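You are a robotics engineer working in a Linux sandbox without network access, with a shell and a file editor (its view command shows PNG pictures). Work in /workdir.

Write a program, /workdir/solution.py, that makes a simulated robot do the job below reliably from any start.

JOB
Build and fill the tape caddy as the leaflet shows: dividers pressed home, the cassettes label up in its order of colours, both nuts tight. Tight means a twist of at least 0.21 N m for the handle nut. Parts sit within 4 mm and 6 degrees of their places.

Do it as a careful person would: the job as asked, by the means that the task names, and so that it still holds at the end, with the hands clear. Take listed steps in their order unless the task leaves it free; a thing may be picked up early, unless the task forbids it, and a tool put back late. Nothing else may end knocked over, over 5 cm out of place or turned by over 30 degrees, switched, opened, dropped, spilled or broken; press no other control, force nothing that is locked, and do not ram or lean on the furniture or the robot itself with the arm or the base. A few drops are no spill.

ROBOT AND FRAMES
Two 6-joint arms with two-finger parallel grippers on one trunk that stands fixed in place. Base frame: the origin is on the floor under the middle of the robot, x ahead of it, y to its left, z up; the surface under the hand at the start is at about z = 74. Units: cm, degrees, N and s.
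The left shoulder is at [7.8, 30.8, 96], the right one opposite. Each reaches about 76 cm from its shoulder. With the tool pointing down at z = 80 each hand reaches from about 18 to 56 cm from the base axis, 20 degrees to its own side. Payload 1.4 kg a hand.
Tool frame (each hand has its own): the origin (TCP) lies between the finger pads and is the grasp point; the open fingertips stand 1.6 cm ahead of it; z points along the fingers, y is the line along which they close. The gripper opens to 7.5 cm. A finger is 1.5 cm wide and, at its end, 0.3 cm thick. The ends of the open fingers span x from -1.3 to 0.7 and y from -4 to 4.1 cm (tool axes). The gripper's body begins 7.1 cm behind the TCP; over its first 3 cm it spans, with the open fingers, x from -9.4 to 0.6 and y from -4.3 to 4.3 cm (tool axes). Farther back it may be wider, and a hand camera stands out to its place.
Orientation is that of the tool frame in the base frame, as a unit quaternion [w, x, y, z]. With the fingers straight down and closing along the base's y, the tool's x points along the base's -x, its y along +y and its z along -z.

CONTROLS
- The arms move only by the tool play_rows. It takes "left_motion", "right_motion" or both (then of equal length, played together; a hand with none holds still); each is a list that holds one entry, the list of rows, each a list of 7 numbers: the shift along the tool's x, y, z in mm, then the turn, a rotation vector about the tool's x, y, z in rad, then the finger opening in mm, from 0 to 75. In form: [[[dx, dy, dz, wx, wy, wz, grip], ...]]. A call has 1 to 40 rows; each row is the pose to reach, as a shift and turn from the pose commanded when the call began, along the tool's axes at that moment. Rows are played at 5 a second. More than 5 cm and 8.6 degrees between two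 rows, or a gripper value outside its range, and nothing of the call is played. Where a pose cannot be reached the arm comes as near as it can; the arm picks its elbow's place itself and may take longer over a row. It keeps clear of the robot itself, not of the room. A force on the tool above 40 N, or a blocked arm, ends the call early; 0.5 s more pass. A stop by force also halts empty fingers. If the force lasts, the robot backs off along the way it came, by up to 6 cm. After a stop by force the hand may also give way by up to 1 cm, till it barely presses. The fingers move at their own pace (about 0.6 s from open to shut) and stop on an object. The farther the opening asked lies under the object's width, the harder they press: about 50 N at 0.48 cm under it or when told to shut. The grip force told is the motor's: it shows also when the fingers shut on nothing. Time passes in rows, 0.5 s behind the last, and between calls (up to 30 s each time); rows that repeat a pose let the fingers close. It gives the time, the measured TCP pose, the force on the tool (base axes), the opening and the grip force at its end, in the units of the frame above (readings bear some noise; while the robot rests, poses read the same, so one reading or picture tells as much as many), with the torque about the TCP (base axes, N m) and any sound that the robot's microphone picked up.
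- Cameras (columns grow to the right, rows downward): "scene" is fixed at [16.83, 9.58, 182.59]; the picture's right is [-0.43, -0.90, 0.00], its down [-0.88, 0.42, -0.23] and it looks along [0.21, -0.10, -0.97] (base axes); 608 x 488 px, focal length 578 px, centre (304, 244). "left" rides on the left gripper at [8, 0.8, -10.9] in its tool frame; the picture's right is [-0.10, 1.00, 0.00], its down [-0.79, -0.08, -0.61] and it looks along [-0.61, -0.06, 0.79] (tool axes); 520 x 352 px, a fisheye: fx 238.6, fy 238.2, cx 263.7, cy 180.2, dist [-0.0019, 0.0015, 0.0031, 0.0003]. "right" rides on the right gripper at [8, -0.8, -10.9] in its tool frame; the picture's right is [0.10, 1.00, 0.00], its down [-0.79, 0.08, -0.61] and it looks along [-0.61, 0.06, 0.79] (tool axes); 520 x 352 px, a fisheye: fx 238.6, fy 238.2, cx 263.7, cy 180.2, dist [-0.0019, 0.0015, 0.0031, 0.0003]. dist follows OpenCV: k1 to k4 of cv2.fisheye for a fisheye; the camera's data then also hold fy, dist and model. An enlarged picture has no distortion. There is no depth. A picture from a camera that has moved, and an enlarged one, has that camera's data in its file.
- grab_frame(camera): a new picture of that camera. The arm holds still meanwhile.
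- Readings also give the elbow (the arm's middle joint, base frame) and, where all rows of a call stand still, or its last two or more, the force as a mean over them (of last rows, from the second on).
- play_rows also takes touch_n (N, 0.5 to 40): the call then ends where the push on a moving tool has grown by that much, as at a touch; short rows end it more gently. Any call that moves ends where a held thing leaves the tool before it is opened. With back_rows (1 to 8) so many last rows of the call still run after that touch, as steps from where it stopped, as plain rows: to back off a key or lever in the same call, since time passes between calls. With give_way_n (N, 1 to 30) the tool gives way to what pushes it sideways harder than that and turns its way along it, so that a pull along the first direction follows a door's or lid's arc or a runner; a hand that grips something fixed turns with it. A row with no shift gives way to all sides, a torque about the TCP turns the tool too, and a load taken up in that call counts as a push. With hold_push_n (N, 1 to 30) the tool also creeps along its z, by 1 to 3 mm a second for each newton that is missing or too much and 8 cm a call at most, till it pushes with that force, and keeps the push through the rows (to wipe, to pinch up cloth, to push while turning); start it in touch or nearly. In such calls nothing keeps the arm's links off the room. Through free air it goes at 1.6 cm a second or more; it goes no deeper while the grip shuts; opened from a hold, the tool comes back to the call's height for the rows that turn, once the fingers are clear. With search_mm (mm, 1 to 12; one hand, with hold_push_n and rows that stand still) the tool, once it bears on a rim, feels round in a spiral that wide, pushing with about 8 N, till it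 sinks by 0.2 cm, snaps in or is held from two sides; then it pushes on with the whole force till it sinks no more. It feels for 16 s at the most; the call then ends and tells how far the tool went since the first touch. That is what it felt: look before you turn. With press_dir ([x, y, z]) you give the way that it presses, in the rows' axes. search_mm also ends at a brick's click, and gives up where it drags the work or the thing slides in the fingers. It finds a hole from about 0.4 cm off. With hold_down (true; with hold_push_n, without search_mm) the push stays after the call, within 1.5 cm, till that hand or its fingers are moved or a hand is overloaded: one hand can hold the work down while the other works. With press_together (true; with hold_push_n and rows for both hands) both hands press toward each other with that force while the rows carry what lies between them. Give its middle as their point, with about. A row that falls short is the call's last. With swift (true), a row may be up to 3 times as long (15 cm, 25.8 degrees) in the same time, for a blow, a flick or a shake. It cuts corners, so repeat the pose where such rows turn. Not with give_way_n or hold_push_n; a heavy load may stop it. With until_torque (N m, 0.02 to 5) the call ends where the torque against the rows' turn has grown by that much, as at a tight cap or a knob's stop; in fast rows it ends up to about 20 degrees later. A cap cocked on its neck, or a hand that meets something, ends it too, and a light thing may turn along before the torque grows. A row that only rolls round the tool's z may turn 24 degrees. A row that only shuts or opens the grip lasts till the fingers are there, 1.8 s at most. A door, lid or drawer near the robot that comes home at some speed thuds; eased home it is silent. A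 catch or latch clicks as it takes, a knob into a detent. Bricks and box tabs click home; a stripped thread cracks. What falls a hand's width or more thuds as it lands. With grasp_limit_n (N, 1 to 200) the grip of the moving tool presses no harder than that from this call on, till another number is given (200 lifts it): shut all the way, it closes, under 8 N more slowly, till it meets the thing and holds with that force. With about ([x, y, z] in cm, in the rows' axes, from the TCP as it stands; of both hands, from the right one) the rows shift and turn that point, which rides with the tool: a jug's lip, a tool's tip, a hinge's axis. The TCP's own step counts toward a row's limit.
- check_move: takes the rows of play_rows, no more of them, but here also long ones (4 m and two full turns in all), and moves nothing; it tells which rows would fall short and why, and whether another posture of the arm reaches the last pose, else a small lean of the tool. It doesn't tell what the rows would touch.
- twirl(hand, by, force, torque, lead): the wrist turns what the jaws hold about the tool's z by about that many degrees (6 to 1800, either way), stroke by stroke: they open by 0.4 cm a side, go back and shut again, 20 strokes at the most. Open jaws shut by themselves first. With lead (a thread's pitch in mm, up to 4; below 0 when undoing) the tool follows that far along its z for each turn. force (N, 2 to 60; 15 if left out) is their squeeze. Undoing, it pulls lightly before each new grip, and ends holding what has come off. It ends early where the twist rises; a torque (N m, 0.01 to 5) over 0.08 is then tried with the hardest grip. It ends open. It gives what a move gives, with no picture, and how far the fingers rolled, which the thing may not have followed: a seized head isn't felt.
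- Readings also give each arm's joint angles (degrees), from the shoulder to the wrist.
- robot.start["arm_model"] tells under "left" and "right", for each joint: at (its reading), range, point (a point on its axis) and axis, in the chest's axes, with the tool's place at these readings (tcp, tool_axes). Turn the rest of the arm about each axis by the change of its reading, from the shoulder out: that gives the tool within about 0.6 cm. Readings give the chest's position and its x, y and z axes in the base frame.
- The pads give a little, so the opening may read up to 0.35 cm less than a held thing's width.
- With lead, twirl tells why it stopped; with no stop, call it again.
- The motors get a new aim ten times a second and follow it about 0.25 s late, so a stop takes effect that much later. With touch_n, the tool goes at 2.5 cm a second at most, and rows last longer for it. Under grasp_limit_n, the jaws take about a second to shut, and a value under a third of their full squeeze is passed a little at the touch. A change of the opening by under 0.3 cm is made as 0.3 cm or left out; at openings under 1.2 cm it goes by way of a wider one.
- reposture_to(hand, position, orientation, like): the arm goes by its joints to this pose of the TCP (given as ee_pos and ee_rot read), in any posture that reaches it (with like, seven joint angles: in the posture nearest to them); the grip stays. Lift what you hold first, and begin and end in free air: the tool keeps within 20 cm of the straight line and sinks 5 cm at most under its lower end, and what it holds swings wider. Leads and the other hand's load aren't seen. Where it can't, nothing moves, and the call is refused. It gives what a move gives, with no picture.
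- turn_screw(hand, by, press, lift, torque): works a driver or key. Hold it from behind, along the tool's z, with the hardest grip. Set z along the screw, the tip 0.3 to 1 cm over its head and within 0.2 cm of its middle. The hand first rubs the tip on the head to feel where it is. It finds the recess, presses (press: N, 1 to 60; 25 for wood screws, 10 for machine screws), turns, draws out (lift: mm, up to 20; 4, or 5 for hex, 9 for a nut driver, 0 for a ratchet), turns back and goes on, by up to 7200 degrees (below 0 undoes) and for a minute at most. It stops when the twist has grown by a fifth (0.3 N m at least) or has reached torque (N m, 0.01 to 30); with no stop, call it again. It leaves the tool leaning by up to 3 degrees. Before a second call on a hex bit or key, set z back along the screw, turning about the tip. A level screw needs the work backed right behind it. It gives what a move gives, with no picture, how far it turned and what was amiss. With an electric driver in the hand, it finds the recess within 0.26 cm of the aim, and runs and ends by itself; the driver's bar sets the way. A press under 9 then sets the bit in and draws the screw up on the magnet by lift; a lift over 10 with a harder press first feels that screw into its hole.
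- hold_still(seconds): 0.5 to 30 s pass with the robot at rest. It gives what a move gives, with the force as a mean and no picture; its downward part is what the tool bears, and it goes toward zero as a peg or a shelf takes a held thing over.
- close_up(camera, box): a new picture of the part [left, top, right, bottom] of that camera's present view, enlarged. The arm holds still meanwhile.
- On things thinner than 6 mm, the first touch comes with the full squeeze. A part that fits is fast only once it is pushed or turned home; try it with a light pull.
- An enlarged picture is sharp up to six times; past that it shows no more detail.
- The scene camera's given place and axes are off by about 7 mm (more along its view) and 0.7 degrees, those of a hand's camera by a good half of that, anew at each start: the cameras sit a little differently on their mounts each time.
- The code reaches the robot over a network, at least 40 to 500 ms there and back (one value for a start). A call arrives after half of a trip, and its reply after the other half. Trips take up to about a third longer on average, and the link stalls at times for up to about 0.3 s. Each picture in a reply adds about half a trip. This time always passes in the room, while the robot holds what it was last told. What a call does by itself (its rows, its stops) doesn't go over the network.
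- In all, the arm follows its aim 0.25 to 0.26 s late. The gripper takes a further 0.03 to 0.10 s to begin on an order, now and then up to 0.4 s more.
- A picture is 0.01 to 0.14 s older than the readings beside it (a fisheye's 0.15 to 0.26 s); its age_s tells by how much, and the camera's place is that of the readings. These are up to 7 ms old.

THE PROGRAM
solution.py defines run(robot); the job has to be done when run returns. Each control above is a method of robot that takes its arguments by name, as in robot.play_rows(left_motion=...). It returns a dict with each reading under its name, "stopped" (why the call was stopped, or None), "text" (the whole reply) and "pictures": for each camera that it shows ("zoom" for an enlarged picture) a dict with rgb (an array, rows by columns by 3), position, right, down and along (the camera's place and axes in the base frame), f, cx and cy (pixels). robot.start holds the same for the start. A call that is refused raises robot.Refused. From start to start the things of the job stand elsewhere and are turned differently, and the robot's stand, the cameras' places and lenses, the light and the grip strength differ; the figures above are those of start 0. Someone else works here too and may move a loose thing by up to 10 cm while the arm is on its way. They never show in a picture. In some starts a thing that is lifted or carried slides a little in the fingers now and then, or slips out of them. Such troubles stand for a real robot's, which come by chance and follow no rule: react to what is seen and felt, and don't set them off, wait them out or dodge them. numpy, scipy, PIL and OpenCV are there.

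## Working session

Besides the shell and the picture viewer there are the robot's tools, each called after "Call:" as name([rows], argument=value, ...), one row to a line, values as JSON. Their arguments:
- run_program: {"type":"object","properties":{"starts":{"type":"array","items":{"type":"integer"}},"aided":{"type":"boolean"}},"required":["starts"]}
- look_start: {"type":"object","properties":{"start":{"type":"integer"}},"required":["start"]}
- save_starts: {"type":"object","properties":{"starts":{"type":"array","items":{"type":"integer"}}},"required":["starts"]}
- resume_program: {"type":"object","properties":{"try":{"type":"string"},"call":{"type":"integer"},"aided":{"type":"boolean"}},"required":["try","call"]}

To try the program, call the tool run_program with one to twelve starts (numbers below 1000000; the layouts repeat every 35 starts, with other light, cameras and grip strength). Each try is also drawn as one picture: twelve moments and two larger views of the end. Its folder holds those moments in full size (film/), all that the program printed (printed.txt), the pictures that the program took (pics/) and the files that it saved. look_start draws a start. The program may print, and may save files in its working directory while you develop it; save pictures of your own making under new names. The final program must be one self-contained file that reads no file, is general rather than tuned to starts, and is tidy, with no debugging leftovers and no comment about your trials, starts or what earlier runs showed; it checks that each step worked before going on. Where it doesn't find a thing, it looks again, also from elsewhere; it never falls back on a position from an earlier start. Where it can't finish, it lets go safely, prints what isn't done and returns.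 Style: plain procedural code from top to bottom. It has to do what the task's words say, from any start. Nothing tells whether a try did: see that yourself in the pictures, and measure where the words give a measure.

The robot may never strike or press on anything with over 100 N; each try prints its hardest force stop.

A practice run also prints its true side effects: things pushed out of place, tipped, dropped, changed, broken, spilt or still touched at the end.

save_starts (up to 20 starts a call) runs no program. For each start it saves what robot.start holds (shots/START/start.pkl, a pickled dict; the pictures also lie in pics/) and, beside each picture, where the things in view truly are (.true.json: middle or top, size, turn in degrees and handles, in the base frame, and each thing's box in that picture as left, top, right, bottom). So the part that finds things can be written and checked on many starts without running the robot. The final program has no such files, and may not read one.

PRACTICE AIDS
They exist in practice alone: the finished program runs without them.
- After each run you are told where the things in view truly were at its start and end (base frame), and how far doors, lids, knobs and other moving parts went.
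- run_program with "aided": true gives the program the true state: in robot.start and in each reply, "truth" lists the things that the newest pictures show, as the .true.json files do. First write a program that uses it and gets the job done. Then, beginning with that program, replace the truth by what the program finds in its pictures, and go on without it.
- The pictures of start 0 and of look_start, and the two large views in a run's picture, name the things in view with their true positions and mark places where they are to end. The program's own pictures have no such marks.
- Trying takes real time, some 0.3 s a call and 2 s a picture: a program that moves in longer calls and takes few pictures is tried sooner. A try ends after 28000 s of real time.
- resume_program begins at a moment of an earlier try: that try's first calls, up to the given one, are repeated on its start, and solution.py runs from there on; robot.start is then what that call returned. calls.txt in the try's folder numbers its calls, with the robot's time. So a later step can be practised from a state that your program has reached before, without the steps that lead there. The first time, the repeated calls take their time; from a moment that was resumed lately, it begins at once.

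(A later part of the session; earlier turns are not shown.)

```bash
cd /workdir && cat src/plan.py src/goal.py src/survey.py
```

```text
# ---------------------------------------------------------------- choosing grasps and regrasps

PAD = np.array([(x, 0, z, 0) for z in np.arange(1.45, -1.6, -0.3) for x in np.arange(0.45, -0.7 - 0.85 * (1.6 - z), -0.3)])
PICK_PATH = [shift(h * UP) for h in (0, 1.5, 3.5)]


@lru_cache(None)
def grasps(kind):
    """Tool poses in a part's frame, with the width to grip and a cost for each."""
    half, found, angles = np.array(SIZE[kind]) / 2, [], np.arange(72) * 5 * DEG
    palm = np.array([(x, 0, -5.6, 0) for x in range(-9, 2)])
    for i in ([1] if kind in ROUND else np.flatnonzero(half < 3.5)):
        plane = [(i + 1) % 3, (i + 2) % 3]
        face = dict(nut=np.array([0.5, 0.7]), bottle=np.array([1.5, 0.7])).get(kind, half[plane])
        spots = [np.linspace(-1, 1, min(2 * int(h / 1.6) + 3, 9)) * (h - min(0.9, 0.5 * h)) for h in face]
        spots = dict(nut=[(0, 0.15, 0.3, 0.5, -0.15, -0.3, -0.5), (-0.4, -0.2, 0, 0.2, 0.4)], bottle=[(-0.8, 0, 0.7), (0,)]).get(kind, spots)
        for sign in ((1,) if kind in ROUND else (1, -1)):
            R = np.zeros((72, 3, 3))
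            R[:, i, 1], R[:, plane, 2] = sign, np.column_stack([np.cos(angles), np.sin(angles)])
            R[:, :, 0] = np.cross(R[:, :, 1], R[:, :, 2])
            for centre in np.stack(np.meshgrid(*spots), -1).reshape(-1, 2) @ np.eye(3)[plane]:
                T = pose(R, centre - R[:, :, 2])
                pads = place_balls(T, PAD)[..., :3]
                inside = (np.abs(pads[..., plane]) < face).all(-1)
                area = 0.09 * inside.sum(1)
                middle = (pads * inside[..., None]).sum(1) / np.maximum(inside.sum(1), 1)[:, None]
                cost = 0.35 / np.maximum(area, 0.3) + 0.03 * np.linalg.norm(middle, axis=1) + 0.25 * (area > 5)
                cost += 0.6 * (half[i] > 3.2) + (1.5 * np.abs(middle[:, 0]) if kind in ROUND else 0)
                ok = (area > 0.55) & (box_gap(place_balls(T, palm)[..., :3], np.eye(4), half).min(1) > 0.3)
                if kind == "nut":
                    ok, T = ok & (centre[2] * R[:, 2, 2] <= 0), up(0.25) @ T
                found += [(g, 2 * half[i], c) for g, c in zip(T[ok], cost[ok])]
    return tuple(np.array(v) for v in zip(*found))


def opening_for(kind, width):
    return np.minimum(width + (0.9 if kind == "cassette" else 1.4), 7.5)


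@lru_cache(None)
def rests(kind):
    """The ways a part may be put down on the table: its pose, a cost for how easily it tips, and the grasps
    that keep the fingers level and the gripper off the table."""
    half, G, found = np.array(SIZE[kind]) / 2, grasps(kind)[0], []
    turns = [(0, 0, 0), (0, 90, 0), (0, -90, 0), (180, 0, 0), (90, 0, 0), (-90, 0, 0)]
    for R in [rot(np.radians(turn)) for turn in turns[:dict(bottle=1, nut=4).get(kind, 6)]]:
        extent = np.abs(R) @ half
        T = pose(R, UP * (TABLE + extent[2]))
        ok = (np.abs((T @ G)[:, 2, 1]) < 0.1) & ((T @ G)[:, 2, 2] < 0.1)
        ok[ok] = clearance(place_balls(T @ G[ok], hand_balls("left", 3.0)), []) > 0.17
        if extent[2] / extent[:2].min() < 6.5:
            found.append((T, 0.04 * extent[2] / extent[:2].min(), ok))
    return found


def reach_cost(hand, T, path):
    """A cost for tool poses from the room in the arm's joints along a path; infinite where there is none."""
    room = np.min([solve(hand, step @ T)[1] for step in path], 0)
    cost = 0.5 * np.clip(1 - room / 16, 0, 1) ** 2 + 0.15 * (1 + T[..., 2, 2]) + 0.6 * (room < 4)
    return np.where(room > 1.5, cost, np.inf)


def crowd_cost(hand, T, opening, path, boxes):
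    """A cost for tool poses from how near the gripper and the arm come to other things along a path."""
    gap = np.full(len(T), 1.5)
    for step in path:
        for width in np.unique(opening):
            some = np.flatnonzero((opening == width) & (gap > 0.17))
            there = step @ T[some]
            balls = [place_balls(there, hand_balls(hand, width)), arm_balls(hand, solve(hand, there)[0])[..., :5, :]]
            gap[some] = np.minimum(gap[some], clearance(np.concatenate(balls, -2), boxes, 1.5))
    return np.where(gap > 0.17, 0.25 * (1 - gap / 1.5) + 0.06 / np.maximum(gap, 0.1), np.inf)


def can_pick(name, boxes):
    """Whether either hand could pick a part up from between these boxes."""
    kind = THING[name]["kind"]
    G, width, _ = grasps(kind)
    for turn in range(0, 360, 15 if kind in ROUND else 360):
        T = where(name) @ spin(turn * DEG) @ G
        for hand in HANDS:
            some = (np.abs(T[:, 2, 1]) < 0.5) & (T[:, 2, 2] < 0.25) & (reach_cost(hand, T, PICK_PATH[::2]) < 0.7)
            if np.any(crowd_cost(hand, T[some], opening_for(kind, width[some]), PICK_PATH, boxes) < 0.45):
                return True
    return False


def free_spots(kind, boxes, count):
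    """Places on the table, spread out, with the most room round them."""
    x, y = np.meshgrid(np.arange(24, 62, 1.5), np.arange(-48, 48, 1.5))
    P = np.column_stack([x.ravel(), y.ravel(), np.full(x.size, TABLE + 0.5)])
    room = np.min([box_gap(P, T, half) for T, half in boxes], 0)
    near, far = np.sort([np.hypot(*(P - ARM[hand]["foot"])[:, :2].T) for hand in HANDS], 0)
    need = min(max(SIZE[kind][:2]) / 2, 5)
    score = np.minimum(room, 11) - 0.4 * np.maximum(near - 42, 0) - 0.04 * np.maximum(far - 48, 0)
    score[(room < need + 1.5) | (table_margin(P) < need + 2)] = -np.inf
    spots = []
    for k in range(count):
        best = np.argmax(score - 0.5 * np.maximum(far - 48, 0) * (k % 3 == 1))
        if np.isfinite(score[best]):
            spots.append(P[best] * [1, 1, 0])
            score -= 6 * np.exp(-np.sum((P - P[best]) ** 2, 1) / 7.0 ** 2)
            score[best] = -np.inf
    return spots


def table_poses(kind, boxes, count):
    """Poses in which a part could be put down: (pose, cost, usable grasps, number of the place)."""
    found = []
    for spot in free_spots(kind, boxes, count):
        near = [(T, half) for T, half in boxes if box_gap(spot + TABLE * UP, T, half) < max(SIZE[kind]) + 2]
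        for rest, toll, usable in rests(kind):
            T = shift(spot) @ spin(np.arange(0, 360, 20) * DEG) @ rest
            P = place_balls(T, part_balls(kind))[..., :3]
            room = np.min([table_margin(P).min(1)] + [box_gap(P, *block).min(1) for block in near], 0)
            found += [(t, toll, usable, len(found) + k * (kind not in ROUND or abs(rest[2, 2]) < 0.5))
                      for k, t in enumerate(T[room > 1.3])]
    return found


def plan_transfer(name, goals, path, liking=None, without=(), spots=9, whim=0.0):
    """The cheapest chain of picks and puts that brings a part to one of the goal poses, where the hand follows
    the path. Gives the cost and a list of steps (hand, pose picked at, grasp, width, pose put at)."""
    kind, holder = THING[name]["kind"], PARENT[name]
    boxes, (G, width, own) = obstacles([name, *without]), grasps(kind)
    own = own + whim * RANDOM.random(len(own))
    starts = [where(name) @ spin(a * DEG) for a in range(0, 360, 15 if kind in ROUND else 360)]
    if holder in HANDS:
        G, width, own = np.r_[G, [inv(VALUE[name])]], np.r_[width, THING[name]["width"]], np.r_[own, 0]
        starts = starts[:1]
    places, n = starts + list(goals), len(G)
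    ends, group = len(places), [0] * len(starts) + [1] * len(goals)

    def costs(T, some, steps):
        return np.concatenate([reach_cost(hand, T @ G[some], steps) + own[some] + 0.5 for hand in HANDS], -1)

    def check(k, columns, row):
        """Add to a place's costs what its surroundings ask."""
        for h, hand in enumerate(HANDS):
            some = np.flatnonzero((columns // n == h) & np.isfinite(row))
            g, at_goal = columns[some] % n, group[k] == 1
            row[some] += crowd_cost(hand, places[k] @ G[g], opening_for(kind, width[g]), path if at_goal else PICK_PATH, boxes)
            row[some] += liking(places[k], G[g]) if liking and at_goal else 0

    def cheapest(M):
        at, trail, best = np.where(np.equal(group, 0), 0.0, np.inf), [], (np.inf, [])
        for _ in range(4):
            holding = (at[:, None] + M).min(0)
            put = (holding + M).min(1)
            trail.append((at, holding, put))
            k = np.argmin(np.where(np.equal(group, 1), put, np.inf))
            if group[k] == 1 and put[k] < best[0]:
                best = (put[k], [])
                for step in range(len(trail) - 1, -1, -1):
                    g = np.argmin(trail[step][1] + M[k])
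                    source = np.argmin(trail[step][0] + M[:, g])
                    best[1].insert(0, (source, g, k))
                    k = np.argmin(np.where(np.equal(group, group[source]), trail[step - 1][2], np.inf))
            at = np.full(max(group) + 1, np.inf)
            np.minimum.at(at, group, put)
            at[:2] = np.inf
            at = at[group]
            if at.min() + 1.4 > best[0]:
                break
        return best

    columns, M = np.arange(2 * n), np.full((ends, 2 * n), np.inf, np.float32)
    for k, T in enumerate(places):
        some = np.flatnonzero((np.abs((T @ G)[:, 2, 1]) < 0.5) & ((T @ G)[:, 2, 2] < 0.25))
        if k == 0 and holder in HANDS:
            M[0, HANDS.index(holder) * n + n - 1] = 0
            continue
        if group[k] and not spots:
            some = some[np.isfinite(M[:len(starts)].min(0).reshape(2, n).min(0)[some])]
        M[k, np.r_[some, some + n]] = costs(T, some, path if group[k] else PICK_PATH[::2])
        check(k, columns, M[k])
    total, chain = cheapest(M)
    first, last = M[:len(starts)].min(0), M[len(starts):].min(0)
    if total > 3.4 and spots and np.isfinite(first.min() + last.min()):
        staged, rng = table_poses(kind, boxes, spots), np.random.default_rng(0)
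        usable = {id(u): np.r_[u, True][:n] for _, _, u, _ in staged}
        wanted = np.zeros(n, bool)
        for u in usable.values():
            for cost in (*first.reshape(2, n), *last.reshape(2, n), own):
                order = np.argsort(np.where(u, cost + 0.4 * rng.random(n), np.inf))[:22]
                wanted[order[np.isfinite(cost[order])]] = True
        some = np.flatnonzero(wanted | (first.reshape(2, n).min(0) == 0))
        columns = np.r_[some, some + n]
        M = np.vstack([M[:, columns], np.full((len(staged), len(columns)), np.inf, np.float32)])
        places, group = places + [p[0] for p in staged], group + [2 + p[3] for p in staged]
        for key, u in usable.items():
            rows, inner = np.flatnonzero([id(p[2]) == key for p in staged]), np.flatnonzero(u[some])
            T = np.array(places)[ends + rows, None]
            cost = costs(T, some[inner], PICK_PATH[::2]) + staged[rows[0]][1] + 0.15
            cost[np.tile((np.abs((T @ G[some[inner]])[..., 2, 1]) > 0.35), 2)] = np.inf
            M[np.ix_(ends + rows, np.r_[inner, inner + len(some)])] = cost
        checked = set(range(ends))
        while True:
            total, chain = cheapest(M)
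            doubtful = {k for step in chain for k in step[::2]} - checked
            if not doubtful:
                break
            for k in doubtful:
                check(k, columns, M[k])
            checked |= doubtful
            if len(checked) > ends + 250:
                M[[k not in checked for k in range(len(M))]] = np.inf
    return total, [(HANDS[columns[g] // n], places[a], G[columns[g] % n], width[columns[g] % n], places[b]) for a, g, b in chain]


# ---------------------------------------------------------------- where the parts belong

SEAT = dict(divider=PLATE + 1.9, upright=PLATE + 5.25, cassette=PLATE + 3.45, handle=PLATE + 11.3,
            nut=ROD_TOP + 0.17, bottle=4.42)
ENTRY = dict(divider=1.1, upright=13.4, cassette=3.8, handle=2.9, nut=0.6, bottle=1.2)
HOVER = dict(divider=4.5, upright=15.0, cassette=8.0, handle=4.5, nut=2.6, bottle=4.0)


def fitting_path(kind, seat):
    """The moves, from its seat, that a part makes on its way in."""
    path = [up(h) for h in np.unique([0, ENTRY[kind] / 2, ENTRY[kind] + 0.4, HOVER[kind]])]
    return path + [about(seat[:3, 3], -a * DEG) for a in (35, 70) if kind == "nut"]


def plan_fitting(name, x, **options):
    """Plan how to bring a part to its seat at x along the base."""
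    kind = THING[name]["kind"]
    seat = where("base") @ shift([x, 0, SEAT[kind]])
    goals = [seat @ spin(a * DEG) for a in range(0, 360, 15 if kind in ROUND else 180)]
    goals += [T @ FLIP for T in goals if kind == "handle"]

    def liking(T, G):
        """Hold a part by its thin sides, and one that must be pressed home where the push goes through it."""
        across = np.abs(G[:, 1 if kind == "handle" else 0, 1]) < 0.9
        return 2.0 * across * (kind not in ROUND) + 1.5 * (1 + (T @ G)[:, 2, 2]) * (1 if kind == "divider" else 0.3)

    return plan_transfer(name, goals, fitting_path(kind, seat), liking, **options)


# ---------------------------------------------------------------- the survey

DIVIDERS = ["divider %d" % k for k in range(1, 7)]
UPRIGHTS, NUTS = ["upright 1", "upright 2"], ["nut 1", "nut 2"]
LOOSE = ["leaflet", "base", "rack", "handle", "bottle"] + UPRIGHTS + DIVIDERS + NUTS


def find_missing(camera, names):
    """Look for those of the things whose place is unknown. Tells whether all are known now."""
    if any(name not in THING for name in names):
        pic, failed = snapshot(camera), set()
        map_table(pic)
        for name in names:
            if name not in THING and name.split()[0] not in failed and not find_in(pic, name):
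                failed.add(name.split()[0])
        keep(pic, list(THING))
    return all(name in THING for name in names)


def step_aside(hand):
    """Swing an arm to where it hides least of the table from the scene camera."""
    x, y = np.meshgrid(np.arange(27, 70, 3.0), np.arange(-50, 52, 3.0))
    P = np.column_stack([x.ravel(), y.ravel(), np.full(x.size, TABLE + 1)])
    eye, now = where("scene camera")[:3, 3], ARM[hand]["joints"]
    q = np.radians(RANDOM.uniform([-125, -35, 85, 60, 90, 0], [-20, 15, 130, 80, 90, 0], (60, 6)))
    swing_out = PARK + np.multiply.outer(np.linspace(0.1, 1, 10), q - PARK)
    q = q[(posture_gap(hand, swing_out, obstacles()).min(0) > 2.5) & (tool_at(hand, q)[:, 2, 2] < -0.8)]
    cost = travel(now, q) / 3000
    for k, posture in enumerate(q):
        ARM[hand]["joints"] = posture
        cost[k] += np.mean(cast(eye, unit(P - eye), arm_solids(hand))[1] >= 0)
    ARM[hand]["joints"] = now
    return any(go(hand, posture) for posture in q[np.argsort(cost)[:3]])


def nearer_hand(point):
    return HANDS[int(point[1] < 0)]


def unlike(sights):
    """A cost for lines of sight that are near earlier ones."""
    return lambda sight: sum(3 * np.exp(-np.sum((sight - earlier) ** 2, 1) / 0.3) for earlier in sights)


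def sight_line(hand, point):
    return unit(point - where(hand + " camera")[:3, 3])


def view_from_above(hand, point, sights):
    patch = point + np.array([(x, y, 0) for x in (-7, 0, 7) for y in (-7, 0, 7)])
    there = take_view(hand, patch, (26, 36), liking=unlike(sights), hidden=list(THING), slopes=(40, 88))
    sights.append(sight_line(hand, point))
    return there


def confirm(name, camera):
    """Look at a part that was just found from another side too, and drop the find if it doesn't hold."""
    sights = [sight_line(camera, where(name)[:3, 3])]
    for hand in sorted(HANDS, key=lambda hand: hand != nearer_hand(where(name)[:3, 3])):
        if not ARM[hand]["held"] and take_view(hand, corners_of(name), (20, 32), liking=unlike(sights), hidden=[name]):
            verdict = look(hand, [name], border=40, ends=True)[name]
            log("confirm", name, verdict)
            if verdict is False:
                del THING[name]
            if verdict is not None:
                break
    return name in THING


def search(names):
    """Look for things with every camera, from more and more places; for a lost part, first where it was last
    seen. Tells whether all were found."""
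    before, near, sights = ROOM["unsure"], LAST_SEEN.get(names[0]), []
    ROOM["unsure"] = max(before, 11.0)
    spots = [np.array([x, y, TABLE]) for x in (58, 34) for y in (0, 25, -25, 45, -45)]
    if near is None:
        spots = [None] + spots[:3] + [None] + spots[3:] + [None] + spots[::-1]
    else:
        spots = [near, near, None, near, near, None] + sorted(spots, key=lambda p: np.linalg.norm(p - near)) + [near] * 3
    for k, spot in enumerate(spots):
        if all(name in THING for name in names):
            break
        if spot is None:
            camera = "scene"
            for hand in HANDS * (k > 2):
                step_aside(hand)
        else:
            camera = nearer_hand(spot) if k % 2 == 0 or abs(spot[1]) > 15 else other(nearer_hand(spot))
            camera = other(camera) if ARM[camera]["held"] else camera
            if not view_from_above(camera, spot, sights if spot is near else []):
                continue
        if find_missing(camera, names) and near is not None:
            confirm(names[0], camera)
    ROOM["unsure"] = before
    return all(name in THING for name in names)


def relocate(name):
    """Find the base or the rack, with all that rides on it, wherever it was pushed to."""
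    old, extra, sights, ROOM["unsure"] = VALUE[name], slack(name, 2.0, 8), [], 17.0
    steps = [(shift([x, y, 0]), angle * DEG) for x in range(-8, 9, 4) for y in range(-8, 9, 4) for angle in (-20, 0, 20)]
    for k, camera in enumerate(("scene", "scene") + HANDS * 2):
        for hand in HANDS * (k == 1):
            step_aside(hand)
        if camera in HANDS and not view_from_above(camera, old[:3, 3] * [1, 1, 0] + TABLE * UP, sights):
            continue
        pic, fits = snapshot(camera, corners_of(name), 200 if camera in HANDS else 65), []
        for step, angle in steps:
            VALUE[name] = step @ about(old[:3, 3], angle) @ old
            fits.append((fit_thing(pic, name, extra), VALUE[name]))
        marks = [fit["share"] * min(fit["count"] / 60, 1) for fit, _ in fits]
        log("RELOCATE", name, camera, np.sort(marks)[::-1][:12])
        if max(marks) > 0.62:
            fit, VALUE[name] = fits[np.argmax(marks)]
            loosen(name, extra)
            believe(fit)
            keep(pic, [name])
            ROOM["unsure"] = 0.0
            ROOM["moved"].discard(name)
            return
        VALUE[name] = old
    raise LookupError("the %s is nowhere to be seen" % name)


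def calibrate(hand):
    """Learn an arm's true geometry by looking at the base from several sides."""
    pics, sights, good = [], [], 0
    for _ in range(9):
        if good == 5 or not take_view(hand, corners_of("base"), (32, 42) if good < 2 else (24, 36),
                                      liking=unlike(sights), hidden=["base"]):
            continue
        sights.append(sight_line(hand, where("base")[:3, 3]))
        pics.append(snapshot(hand))
        fit = fit_thing(pics[-1], "base")
        if fit["share"] < 0.6:
            fit = max(fit, *[fit_thing(pics[-1], "base", variances(cm, 2 * cm)) for cm in (1.0, 2.5)], key=lambda f: f["share"])
        log("calibrate", hand, fit["share"], fit["count"], fit["surprise"], fit["change"] * [1, 1, 1, 57, 57, 57])
        if fit["share"] > 0.5:
            believe(fit)
            good += 1
            if good == 3:
                find_missing(hand, LOOSE)
        keep(pics[-1], ["base"])
    return bool(pics) and calibrate_mount(hand, pics) and good >= 3


def read_colours(pic, spots, hidden):
    """The colours at seven groups of points, each colour once, or None if the picture leaves doubt."""
    P = apply(inv(where(pic["camera"] + " camera")), spots)
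    uv, dist = project(pic, P), np.linalg.norm(P, axis=-1)
    depth = cast(0 * UP, unit(P).reshape(-1, 3), surroundings(pic, [hidden]))[0].reshape(dist.shape)
    seen, tone = in_view(pic, uv, 3) & (depth > dist - 0.5), pick_pixels(tones(pic), uv)
    if seen.sum(1).min() < 3:
        return None
    distance = np.array([[np.median(np.linalg.norm((t[s] - TONE[c][0]) / TONE[c][1] * [1, 1, 0.5], axis=1))
                          for c in COLOURS] for t, s in zip(tone, seen)])
    order = linear_sum_assignment(distance)[1]
    log("colours", hidden, [COLOURS[k] for k in order], distance[range(7), order], np.sort(distance)[:, 1])
    return [COLOURS[k] for k in order] if (distance.argmin(1) == order).all() and distance[range(7), order].max() < 2.5 else None


def colours_on(name, spots):
    """Read a row of colours on a thing, with the scene camera or else from nearer."""
    for camera in ("scene", "left", "right", "left", "right", "left"):
        flat = apply(where(name), spots.reshape(-1, 3))
        if camera in HANDS and not take_view(camera, flat[::5], (22, 42), hidden=[name],
                                             slopes=(20, 60) if name == "leaflet" else (55, 88)):
            continue
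        pic = snapshot(camera, flat, 25)
        found = track(pic, name) and read_colours(pic, apply(where(name), spots), name)
        keep(pic, [name])
        if found:
            return found
    return None


def survey():
    """Find all things, calibrate both arms and read the colours. Gives the leaflet's order, or None."""
    ROOM.update(lens=LINK["robot"].start["pictures"]["scene"], unsure=11.0)
    map_table(adopt(ROOM["lens"], "scene"))
    for hand in HANDS:
        step_aside(hand)
    find_missing("scene", LOOSE)
    if not search(["leaflet", "base"]):
        return None
    for hand in HANDS:
        if not calibrate(hand) and not calibrate(hand):
            return None
    search(LOOSE)
    patch = np.array([(x, side * y, 0) for x in (-0.3, 0, 0.3) for y in (3.8, 4.3, 4.8) for side in (-1, 1)])
    drawn = np.array([[MIDDLE + PITCH * (k - 3), 0, 0] + patch for k in range(7)])
    order = colours_on("leaflet", PANEL + 0.518 * drawn[..., [2, 0, 1]] * [1, -1, 1])
    racked = "rack" in THING and colours_on("rack", np.array([slot + 3.45 * UP + patch for slot in RACK_SLOTS]))
    for colour, slot in zip(racked or (), RACK_SLOTS):
        add_thing(colour, shift(slot), variances([0.1, 0.15, 0.03], [0.1, 1.0, 0.7]), "rack")
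        THING[colour]["oriented"], THING["rack"]["shape"] = 0.7, THING["rack"]["shape"][:1]
    ROOM["unsure"] = 0.0
    return order if racked else None
```

```bash
cd /workdir && cat src/act.py src/screw.py; cat sim.py
```

```text
# ---------------------------------------------------------------- picking up and putting down

SQUEEZE = dict(divider=200, upright=200, handle=200, cassette=20, nut=30, bottle=12, base=30)
STIFFNESS = np.array([4.0, 3.6, 3.6, 0.23, 0.25, 0.2]) / DEG


def feel(hand):
    """What the arm reads now, to be compared with later readings."""
    return np.clip(ARM[hand]["force"][2], -3, 3) / 2, min(lag(hand), 0.4)


def touching(hand, free=(0.0, 0.0), more=0.0):
    """Whether the tool bears on something, by a force beyond what the joints' friction shows in free air."""
    least = max(3.5, 3 * np.median(ARM[hand]["unrest"])) + more
    return ARM[hand]["force"][2] > free[0] + least and lag(hand) > free[1] + 0.05 or lag(hand) > free[1] + 0.9


def levers(hand, q, point):
    """The joints' torques, in N m, for each newton along x, y and z at a point given in the tool frame."""
    T, points, axes = forward(hand, q)
    return np.cross(axes, (apply(T, point) - points) / 100)


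def bent(hand):
    """How far the load bends the arm upward, which its motors don't read."""
    lever = levers(hand, ARM[hand]["joints"], 0 * UP)[:, 2]
    return 100 * lever @ (VALUE[hand + " sag"] * lever) * max(ARM[hand]["force"][2] - 1.5, 0)


def push(hand, rest, point, force):
    """Command the soft joints beyond a posture so that a point of the tool pushes straight down with a force."""
    low, high = ARM[hand]["range"].T + np.array([[0.02], [-0.02]])
    T = forward(hand, np.clip(rest - force * levers(hand, rest, point)[:, 2] / STIFFNESS, low, high))[0]
    return play(hand, line(ARM[hand]["command"], T, 0.4, 2 * DEG) + [T])


def relax(hand):
    """Take the command back to where the arm is, till it hardly presses."""
    for _ in range(4):
        T = forward(hand, ARM[hand]["joints"])[0]
        if np.linalg.norm(ARM[hand]["force"]) < 4 and np.abs(offset(T, ARM[hand]["command"])[3:]).max() < DEG:
            break
        play(hand, line(ARM[hand]["command"], T, 0.5) + [T])


def settle(hand, goal, points, tolerance):
    """Correct the tool's pose till points that ride with it are this near to their places."""
    for _ in range(7):
        miss = np.linalg.norm((apply(where(hand), points) - apply(goal, points)) * [1, 1, 0.3], axis=1).max()
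        if miss < tolerance or np.linalg.norm(ARM[hand]["force"]) > 14:
            break
        nudge(hand, goal, gain=1.0 if miss > 0.3 else 0.75)
        tolerance *= 1.12
    log("settled", _, miss, ARM[hand]["force"])


def sink(hand, depth, step=0.5, aim=None):
    """Move the command straight down, whatever the tool meets, and sideways halfway to over the pose aimed at."""
    T, command = where(hand), ARM[hand]["command"]
    over = T if aim is None else moved(T, 0.5 * offset(T, up(T[2, 3] - aim[2, 3]) @ aim))
    goal = command @ inv(reading_for(hand, T)) @ reading_for(hand, up(-depth) @ over)
    return play(hand, line(command, goal, step) + [goal])


def workable(hand, T, path, name, opening):
    """Whether the arm can follow a path without the gripper or the arm touching other things."""
    there = np.array(path) @ T
    q, room = solve(hand, there)
    balls = [place_balls(there, hand_balls(hand, round(opening, 1))), arm_balls(hand, q)[..., :5, :]]
    return room.min() > 0.3 and clearance(np.concatenate(balls, -2), obstacles([name])).min() > 0.03


def hover_height(hand, T, least):
    """The lowest height over a tool pose at which the hand is in free air, or the freest within reach."""
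    heights = least + np.arange(0, 7, 0.75)
    q, room = solve(hand, up(heights) @ T)
    gap = clearance(place_balls(up(heights) @ T, carried_balls(hand)), obstacles(), 1.5)
    return heights[np.argmax(np.where(np.minimum.accumulate(room) > 0.5, gap, -9))]


def forget(name):
    """A thing isn't where it was thought to be: from now on its place is unknown."""
    log("LOST", name)
    LAST_SEEN[name] = THING[name].get("fell from", where(name))[:3, 3] * [1, 1, 0] + TABLE * UP
    if PARENT[name] in HANDS:
        ARM[PARENT[name]].update(held=None, grip=75.0)
    PARENT[name] = None
    ROOM["moved"].add(name)
    del THING[name]


def in_place(name):
    """Ask the scene camera whether the base or the rack still stands where it did, and note it if not."""
    if look("scene", [name], border=40)[name] is False:
        log("SHIFTED", name)
        ROOM["moved"].add(name)
    return name not in ROOM["moved"]


def check_things(camera, names, **options):
    """Look, and forget the parts that are gone. Tells whether all things are still where they were."""
    gone = [name for name, verdict in look(camera, names, ends=True, **options).items()
            if verdict is False and PARENT[name] in (None, "rack")]
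    shifted = [name for name in FIXTURES if any(name in (n, PARENT[n]) for n in gone) and not in_place(name)]
    lost = [name for name in gone if name not in FIXTURES and PARENT[name] not in shifted]
    for name in lost:
        forget(name)
    return not (lost or shifted)


def check_table():
    """Whether all that is loose on the table still is where it was."""
    loose = [name for name in THING if PARENT[name] is None and name != "leaflet"]
    for name in loose:
        loosen(name, slack(name, 0.02, 0.1))
    return check_things("scene", loose)


def approach(hand, goal, also):
    """Go to a posture, but stop short of it to see whether anything was moved meanwhile."""
    return reach(hand, goal, also, 12) and check_table() and reach(hand, goal, also)


def check_hold(name):
    """Look how a part lies in the fingers now. Tells whether it is still there."""
    if not holding(name):
        forget(name)
        return False
    loosen(name, slack(name, 0.04, 0.5))
    look(PARENT[name], [name], ends=True)
    return True


def over_base(name):
    return box_gap(where(name)[:3, 3] * [1, 1, 0] + (TABLE + 1) * UP, where("base"), np.array([16.6, 6.6, 2])) < 0


def close_in(name, hand, G, opening):
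    """Bring the tool down to the pose G in a thing's frame, checking on the way that the thing is still there.
    Tells whether it got there."""
    a = ARM[hand]
    a["grip"] = 10 * opening
    tips = np.array([(0, s * a["grip"] / 20, 1.5) for s in (-1, 1)])
    for short in (12, 0):
        T = where(name) @ G
        height = hover_height(hand, T, 2.0)
        if not reach(hand, solve_exactly(hand, up(height) @ T), [solve_exactly(hand, T)], short):
            return False
        loosen(name, slack(name, 0.03, 0.3))
        if short and not check_table() or not check_things(hand, [name], neighbours=True, border=120 if short else 30):
            return False
        if np.abs(offset(T, where(name) @ G) / [1, 1, 1, 0.2, 0.2, 0.2]).max() > 1.2:
            return False
        if not workable(hand, where(name) @ G, PICK_PATH, name, a["grip"] / 10):
            log("not workable")
            return False
    settle(hand, up(height) @ where(name) @ G, tips, 0.2)
    for level in np.linspace(height, 0, int(height / 1.3) + 2)[1:]:
        nudge(hand, up(level) @ where(name) @ G)
        if touching(hand, more=3):
            log("BLOCKED on pick", level, lag(hand), a["force"])
            rise(hand, height)
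            return False
    look(hand, [name])
    settle(hand, where(name) @ G, tips, 0.13)
    return True


def grip(name, hand, G, width, opening):
    """Shut the fingers on a thing. Tells whether they hold it."""
    if not close_in(name, hand, G, opening):
        return False
    set_grip(hand, 0, grasp_limit_n=SQUEEZE[kind_of(name)])
    log("gripped", name, ARM[hand]["gap"], width)
    if width - 0.4 < ARM[hand]["gap"] < width + 0.25:
        return True
    set_grip(hand, opening)
    loosen(name, slack(name, 0.4, 6))
    rise(hand, hover_height(hand, where(hand), 2.0))
    return False


def pick(name, hand, start, G, width):
    """Grip a part and lift it. Tells whether that worked."""
    kind = THING[name]["kind"]
    turn_block(name, pose((inv(where(name)) @ start)[:3, :3], 0 * UP) if kind in ROUND else np.eye(4))
    if not grip(name, hand, G, width, opening_for(kind, width)):
        return False
    take_hold(name, hand, width)
    rise(hand, HOVER[kind] + 0.5 if kind == "cassette" or over_base(name) else 3.5)
    return check_hold(name)


def take_hold(name, hand, width):
    """Tell the filter that the fingers have shut on a part, which lies flat and centred between them."""
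    attach(name, hand)
    ARM[hand]["held"], THING[name]["width"] = name, width
    T = VALUE[name]
    A = adjoint(inv(T))
    loosen(name, A @ variances([0.03, 0.3, 0.03], [3, 0.6, 3]) @ A.T)
    axis = T[:3, np.argmax(np.abs(T[1, :3]))]
    T = pose(rot(np.cross(axis * np.sign(axis[1]), [0, 1, 0])), 0 * UP) @ T
    observe(hand, name, shift([0, -T[1, 3], 0]) @ T, A @ variances([5, 0.04, 5], [0.4, 30, 0.4]) @ A.T)


def let_go(name, parent, rest, noise):
    """Open the fingers; the part then rests at about this pose in its new parent's frame. Lifts the hand clear."""
    hand = PARENT[name]
    relax(hand)
    attach(name, parent)
    loosen(name, variances(0.1, 1.5))
    observe(parent, name, rest, noise)
    ARM[hand]["held"] = None
    set_grip(hand, opening_for(THING[name]["kind"], THING[name]["width"]))
    rise(hand, hover_height(hand, where(hand), 3.0) + 0.5)


def put(name, goal):
    """Set a held part down on the table. Tells whether that worked."""
    hand = PARENT[name]
    T = goal @ inv(VALUE[name])
    height = hover_height(hand, T, 2.5)
    there = approach(hand, solve_exactly(hand, up(height) @ T), [solve_exactly(hand, T)])
    if not check_hold(name) or not there:
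        return False
    T = goal @ inv(VALUE[name])
    if not workable(hand, T, PICK_PATH, name, opening_for(THING[name]["kind"], THING[name]["width"])):
        log("not workable")
        return False
    nudge(hand, up(0.55) @ T, 1.0)
    settle(hand, up(0.55) @ T, apply(VALUE[name], part_balls(THING[name]["kind"])[::5, :3]), 0.25)
    free = feel(hand)
    for _ in range(7):
        sink(hand, 0.22, 0.15)
        log("put", where(name)[2, 3] - goal[2, 3], lag(hand), ARM[hand]["force"])
        if touching(hand, free) or where(name)[2, 3] < goal[2, 3] - 0.12:
            break
    let_go(name, None, goal, level_cov(goal, 5, 30))
    return check_things(hand, [name], border=30)


# ---------------------------------------------------------------- screwing a nut down

NUT_HOME, LEAD, STRIDE, TIGHT = PLATE + 12.85, 0.125, 10 * DEG, 0.36


def best_stroke(name, whim):
    """The hand, the grasp and the angles from and to which a nut on its rod is turned farthest in one go."""
    G, _, cost = grasps("nut")
    some = np.flatnonzero(G[:, 2, 2] < -0.3)
    G, cost, turns = G[some], cost[some] + whim * RANDOM.random(len(some)), np.arange(0, -72, -1) * STRIDE
    home = where("base") @ shift([VALUE[name][0, 3], 0, NUT_HOME])
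    T, boxes, best = (home @ spin(turns[:36]) @ G[:, None]).reshape(-1, 4, 4), obstacles([name]), (0, None)
    for hand in HANDS:
        crowd = np.where(np.minimum(solve(hand, T)[1], solve(hand, up(1.5) @ T)[1]) > 4, 0, np.inf)
        crowd[crowd == 0] = crowd_cost(hand, T[crowd == 0], np.full(np.sum(crowd == 0), 4.0), [np.eye(4)], boxes)
        for most, worth in ((0.38, 1.0), (0.6, 0.6)):
            free, run = np.tile(crowd.reshape(-1, 36) < most, 2), np.zeros((len(G), 72))
            for k in range(1, 72):
                run[:, k] = (run[:, k - 1] + 1) * (free[:, k] & free[:, k - 1])
            score = worth * np.minimum(run, 20) / (cost + 0.5 * (1 + G[:, 2, 2]))[:, None]
            g, k = np.unravel_index(np.argmax(score), score.shape)
            if score[g, k] > best[0]:
                best = (score[g, k], (hand, G[g], turns[k] + min(run[g, k], 24) * STRIDE, turns[k]))
    return best[1]


def swing(hand, centre, angle):
    """Turn the tool about the plumb line through a point. While the fingers are shut, it sinks with the thread."""
    climb, angles = LEAD / (2 * np.pi) * (ARM[hand]["grip"] == 0), np.linspace(0, angle, int(abs(angle) / (7 * DEG)) + 2)
    return follow(hand, [up(climb * a) @ about(centre, a) @ where(hand) for a in angles[1:]])


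def wrench(hand, centre, span):
    """Turn a nut on in small steps with the hardest grip, unless it proves free.
    Gives the highest twist felt, in N m, and the angle turned."""
    set_grip(hand, 0, grasp_limit_n=200)
    peak, turned = 0.0, 0.0
    while peak < TIGHT and turned < min(span, (9 if peak < 0.12 else 70) * DEG):
        reply = swing(hand, centre, -2.5 * DEG)
        twist = reply[hand + "_wrist_torque"][2] + np.cross(where(hand)[:3, 3] - centre, ARM[hand]["force"])[2] / 100
        peak, turned = max(peak, twist), turned + 2.5 * DEG
        log("twist", twist, ARM[hand]["force"], reply.get("heard"))
    return peak, turned


def tighten(name, whim):
    """Run a nut that sits on its rod down, stroke by stroke, and pull it tight. Tells whether it is."""
    stroke = best_stroke(name, whim)
    if stroke is None:
        return False
    hand, G, first, last = stroke
    tips, tight, pulls = np.array([(0, s * 2.3, 1.5) for s in (-1, 1)]), False, 0

    def tool(angle):
        return where("base") @ shift(VALUE[name][:3, 3]) @ spin(angle) @ G

    ARM[hand]["grip"], planned, top = 46.0, tool(first), VALUE[name][2, 3]
    hover = up(hover_height(hand, planned, 1.5)) @ planned
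    log("STROKE", hand, (first - last) / DEG, G[2, 2], G[:3, 3])
    if not approach(hand, solve_exactly(hand, hover), [solve_exactly(hand, tool(a)) for a in np.linspace(first, last, 5)]):
        return False
    settle(hand, hover, tips, 0.25)
    for turns in np.arange(0, 12, (first - last) / (2 * np.pi)):
        loosen(name, variances([0.01, 0.01, 0.08], 0.1))
        loosen("base", slack("base", 0.03, 0.1))
        if look(hand, ["base"], corners_of(name), 200)["base"] is False and not in_place("base"):
            break
        gone, height = look(hand, [name], border=20)[name] is False, VALUE[name][2, 3]
        log("NUT", turns, VALUE[name][:3, 3], where("base")[:3, 3])
        if gone or np.linalg.norm((tool(first) - planned)[:2, 3]) > 1 or height > max(top - LEAD * (turns - 3) / 2, NUT_HOME + 0.3):
            break
        settle(hand, tool(first), tips, 0.13)
        centre, peak, turned = where(name)[:3, 3], 0, 0
        if height < NUT_HOME + 0.22:
            peak, turned = wrench(hand, centre, first - last)
            pulls += peak > 0.28
            tight = peak > TIGHT or pulls > 2
        if peak < 0.2:
            set_grip(hand, 0, grasp_limit_n=18)
            if height > SEAT["nut"] - 0.2:
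                sink(hand, 0.15)
            swing(hand, centre, last - first + turned)
        set_grip(hand, 4.6)
        if tight:
            break
        sink(hand, -0.5)
        swing(hand, centre, first - last if peak < 0.2 else turned)
    rise(hand, hover_height(hand, where(hand), 2.5))
    if not tight and VALUE[name][2, 3] > SEAT["nut"] - 0.4 and not ROOM["moved"]:
        THING[name]["seat"] = VALUE[name]
        inspect(name, hand)
    return tight
# offline planner-level run of the job: parts teleport
exec(open('dev.py').read())
def load(s):
    import glob
    room=dict(ROOM); f=sorted(glob.glob(f'runs/0[2-9]?_start{s}/state00??.pkl'),key=lambda f:(-int(f[5:8]),f)); restore(f[0] if f and int(f[0][5:8])>25 else f'v/world{s}.pkl'); ROOM.update(snaps=0,unsure=0.0,planned=[],moved=set()); LAST_SEEN.clear()
    for h in HANDS: ARM[h].update(claims=[],force=np.zeros(3),unrest=[1.0],adrift=False,held=None,joints=PARK.copy())
    for n in list(THING):
        T=VALUE[n]; par=PARENT[n]
        if kind_of(n)=='nut': T=up(0.75-where(n)[2,3]+74)@where(n)
        add_thing(n,T,level_cov(T,0.1,1),par); THING[n]['oriented']=1.0
    if 'rack' in THING and any(c in THING for c in COLOURS): THING['rack']['shape']=THING['rack']['shape'][:1]
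OUT=[]
def log(*w):
    if VERB: print(*[('%.3g'%x if isinstance(x,float) else x) for x in w])
    if w[0]=='PLAN': OUT.append('%s:%s%.1f'%(w[1][:3]+w[1][-1]*w[1][-1].isdigit(),''.join(s[0][0] for s in w[3]),w[2]))
    if w[0] in('FAILED','SHUT IN'): OUT.append('**%s %s**'%w[:2])
    if w[0]=='ASIDE PLAN': OUT.append('<aside %s %s>'%(w[1],w[2]))
VERB=os.environ.get('V')
def check_table(): return True
def search(names): return all(n in THING for n in names)
def pick(name,hand,start,G,width):
    VALUE[name]=start; PARENT[name]=None; ARM[hand]['joints']=solve_exactly(hand,start@G); attach(name,hand); VALUE[name]=inv(G); ARM[hand].update(held=name,gap=width); THING[name]['width']=width; return True
def grip(name,hand,G,width,opening): return close_in(name,hand,G,opening)
def close_in(name,hand,G,opening):
    HK[:]=[apply(where(name)@G,1.6*UP)]
    ARM[hand]['joints']=solve_exactly(hand,where(name)@G); T=where(hand); OUT.append('<drag %s %s z=%.1f axis %s y %s>'%(name,hand,T[2,3],T[:3,2].round(2),T[:3,1].round(2))); return True
def follow(hand,poses): HK.append(apply(poses[-2],1.6*UP)); ARM[hand]['joints']=solve_exactly(hand,poses[-1])
def rise(hand,h): ARM[hand]['joints']=PARK.copy()
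relax=set_grip=relocate=check_things=lambda *a,**k:True
HK=[]
def forget(name):
    T=where(name); d=(HK[1]-HK[0])*[1,1,0]; d-=0.7*unit(d)
    if name=='handle':
        s=(HK[0]-T[:3,3])@T[:3,0]; n=np.cross(UP,T[:3,0]); v=d@n; VALUE[name]=shift(n*v*60/(60+s*s))@about(T[:3,3],v*s/(60+s*s))@T
    else: VALUE[name]=shift(d)@T
    OUT.append('(%s -> %s)'%(HK[0].round(),where(name)[:2,[0,3]].round(2).tolist()))
def drop(name,T,parent):
    ARM[PARENT[name]].update(held=None,joints=PARK.copy()); set_block(name,T,variances(0.05,0.3),parent)
def put(name,goal): drop(name,goal,None); return True
def fit(name,seat): drop(name,seat,'base'); return True
def tighten(name,whim):
    b=best_stroke(name,whim); OUT.append('[%s]'%('%s %.0f/%.0f'%(b[0][0],np.degrees(b[2]-b[3]),np.degrees(np.arccos(-b[1][2,2]))) if b else 'NONE')); return bool(b)
def job(order=COLOURS):
    undone=[n for n in DIVIDERS + UPRIGHTS + list(COLOURS) + ["handle"] + NUTS + ["bottle"] if n in THING]
    miss=[n for n in DIVIDERS + UPRIGHTS + list(COLOURS) + ["handle"] + NUTS + ["bottle"] if n not in THING]
    if miss: OUT.append('(missing %s)'%miss)
    for names,seats,height in steps_for(order):
        names=[n for n in names if n in THING]
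        if 'handle' in undone: draw_base()
        make_room([n for n in undone if n not in names],height)
        left=do_step(names,seats) if names else []
        undone=[n for n in undone if n in left or n not in names]
        if left: OUT.append('**LEFT %s**'%left)
if __name__=='__main__':
  for s in map(int,sys.argv[1:]):
    load(s); OUT.clear(); t0=time.time(); job()
    print(s,where('base')[:2,3].round(),' '.join(OUT),'t %.0f'%(time.time()-t0),flush=True)
```

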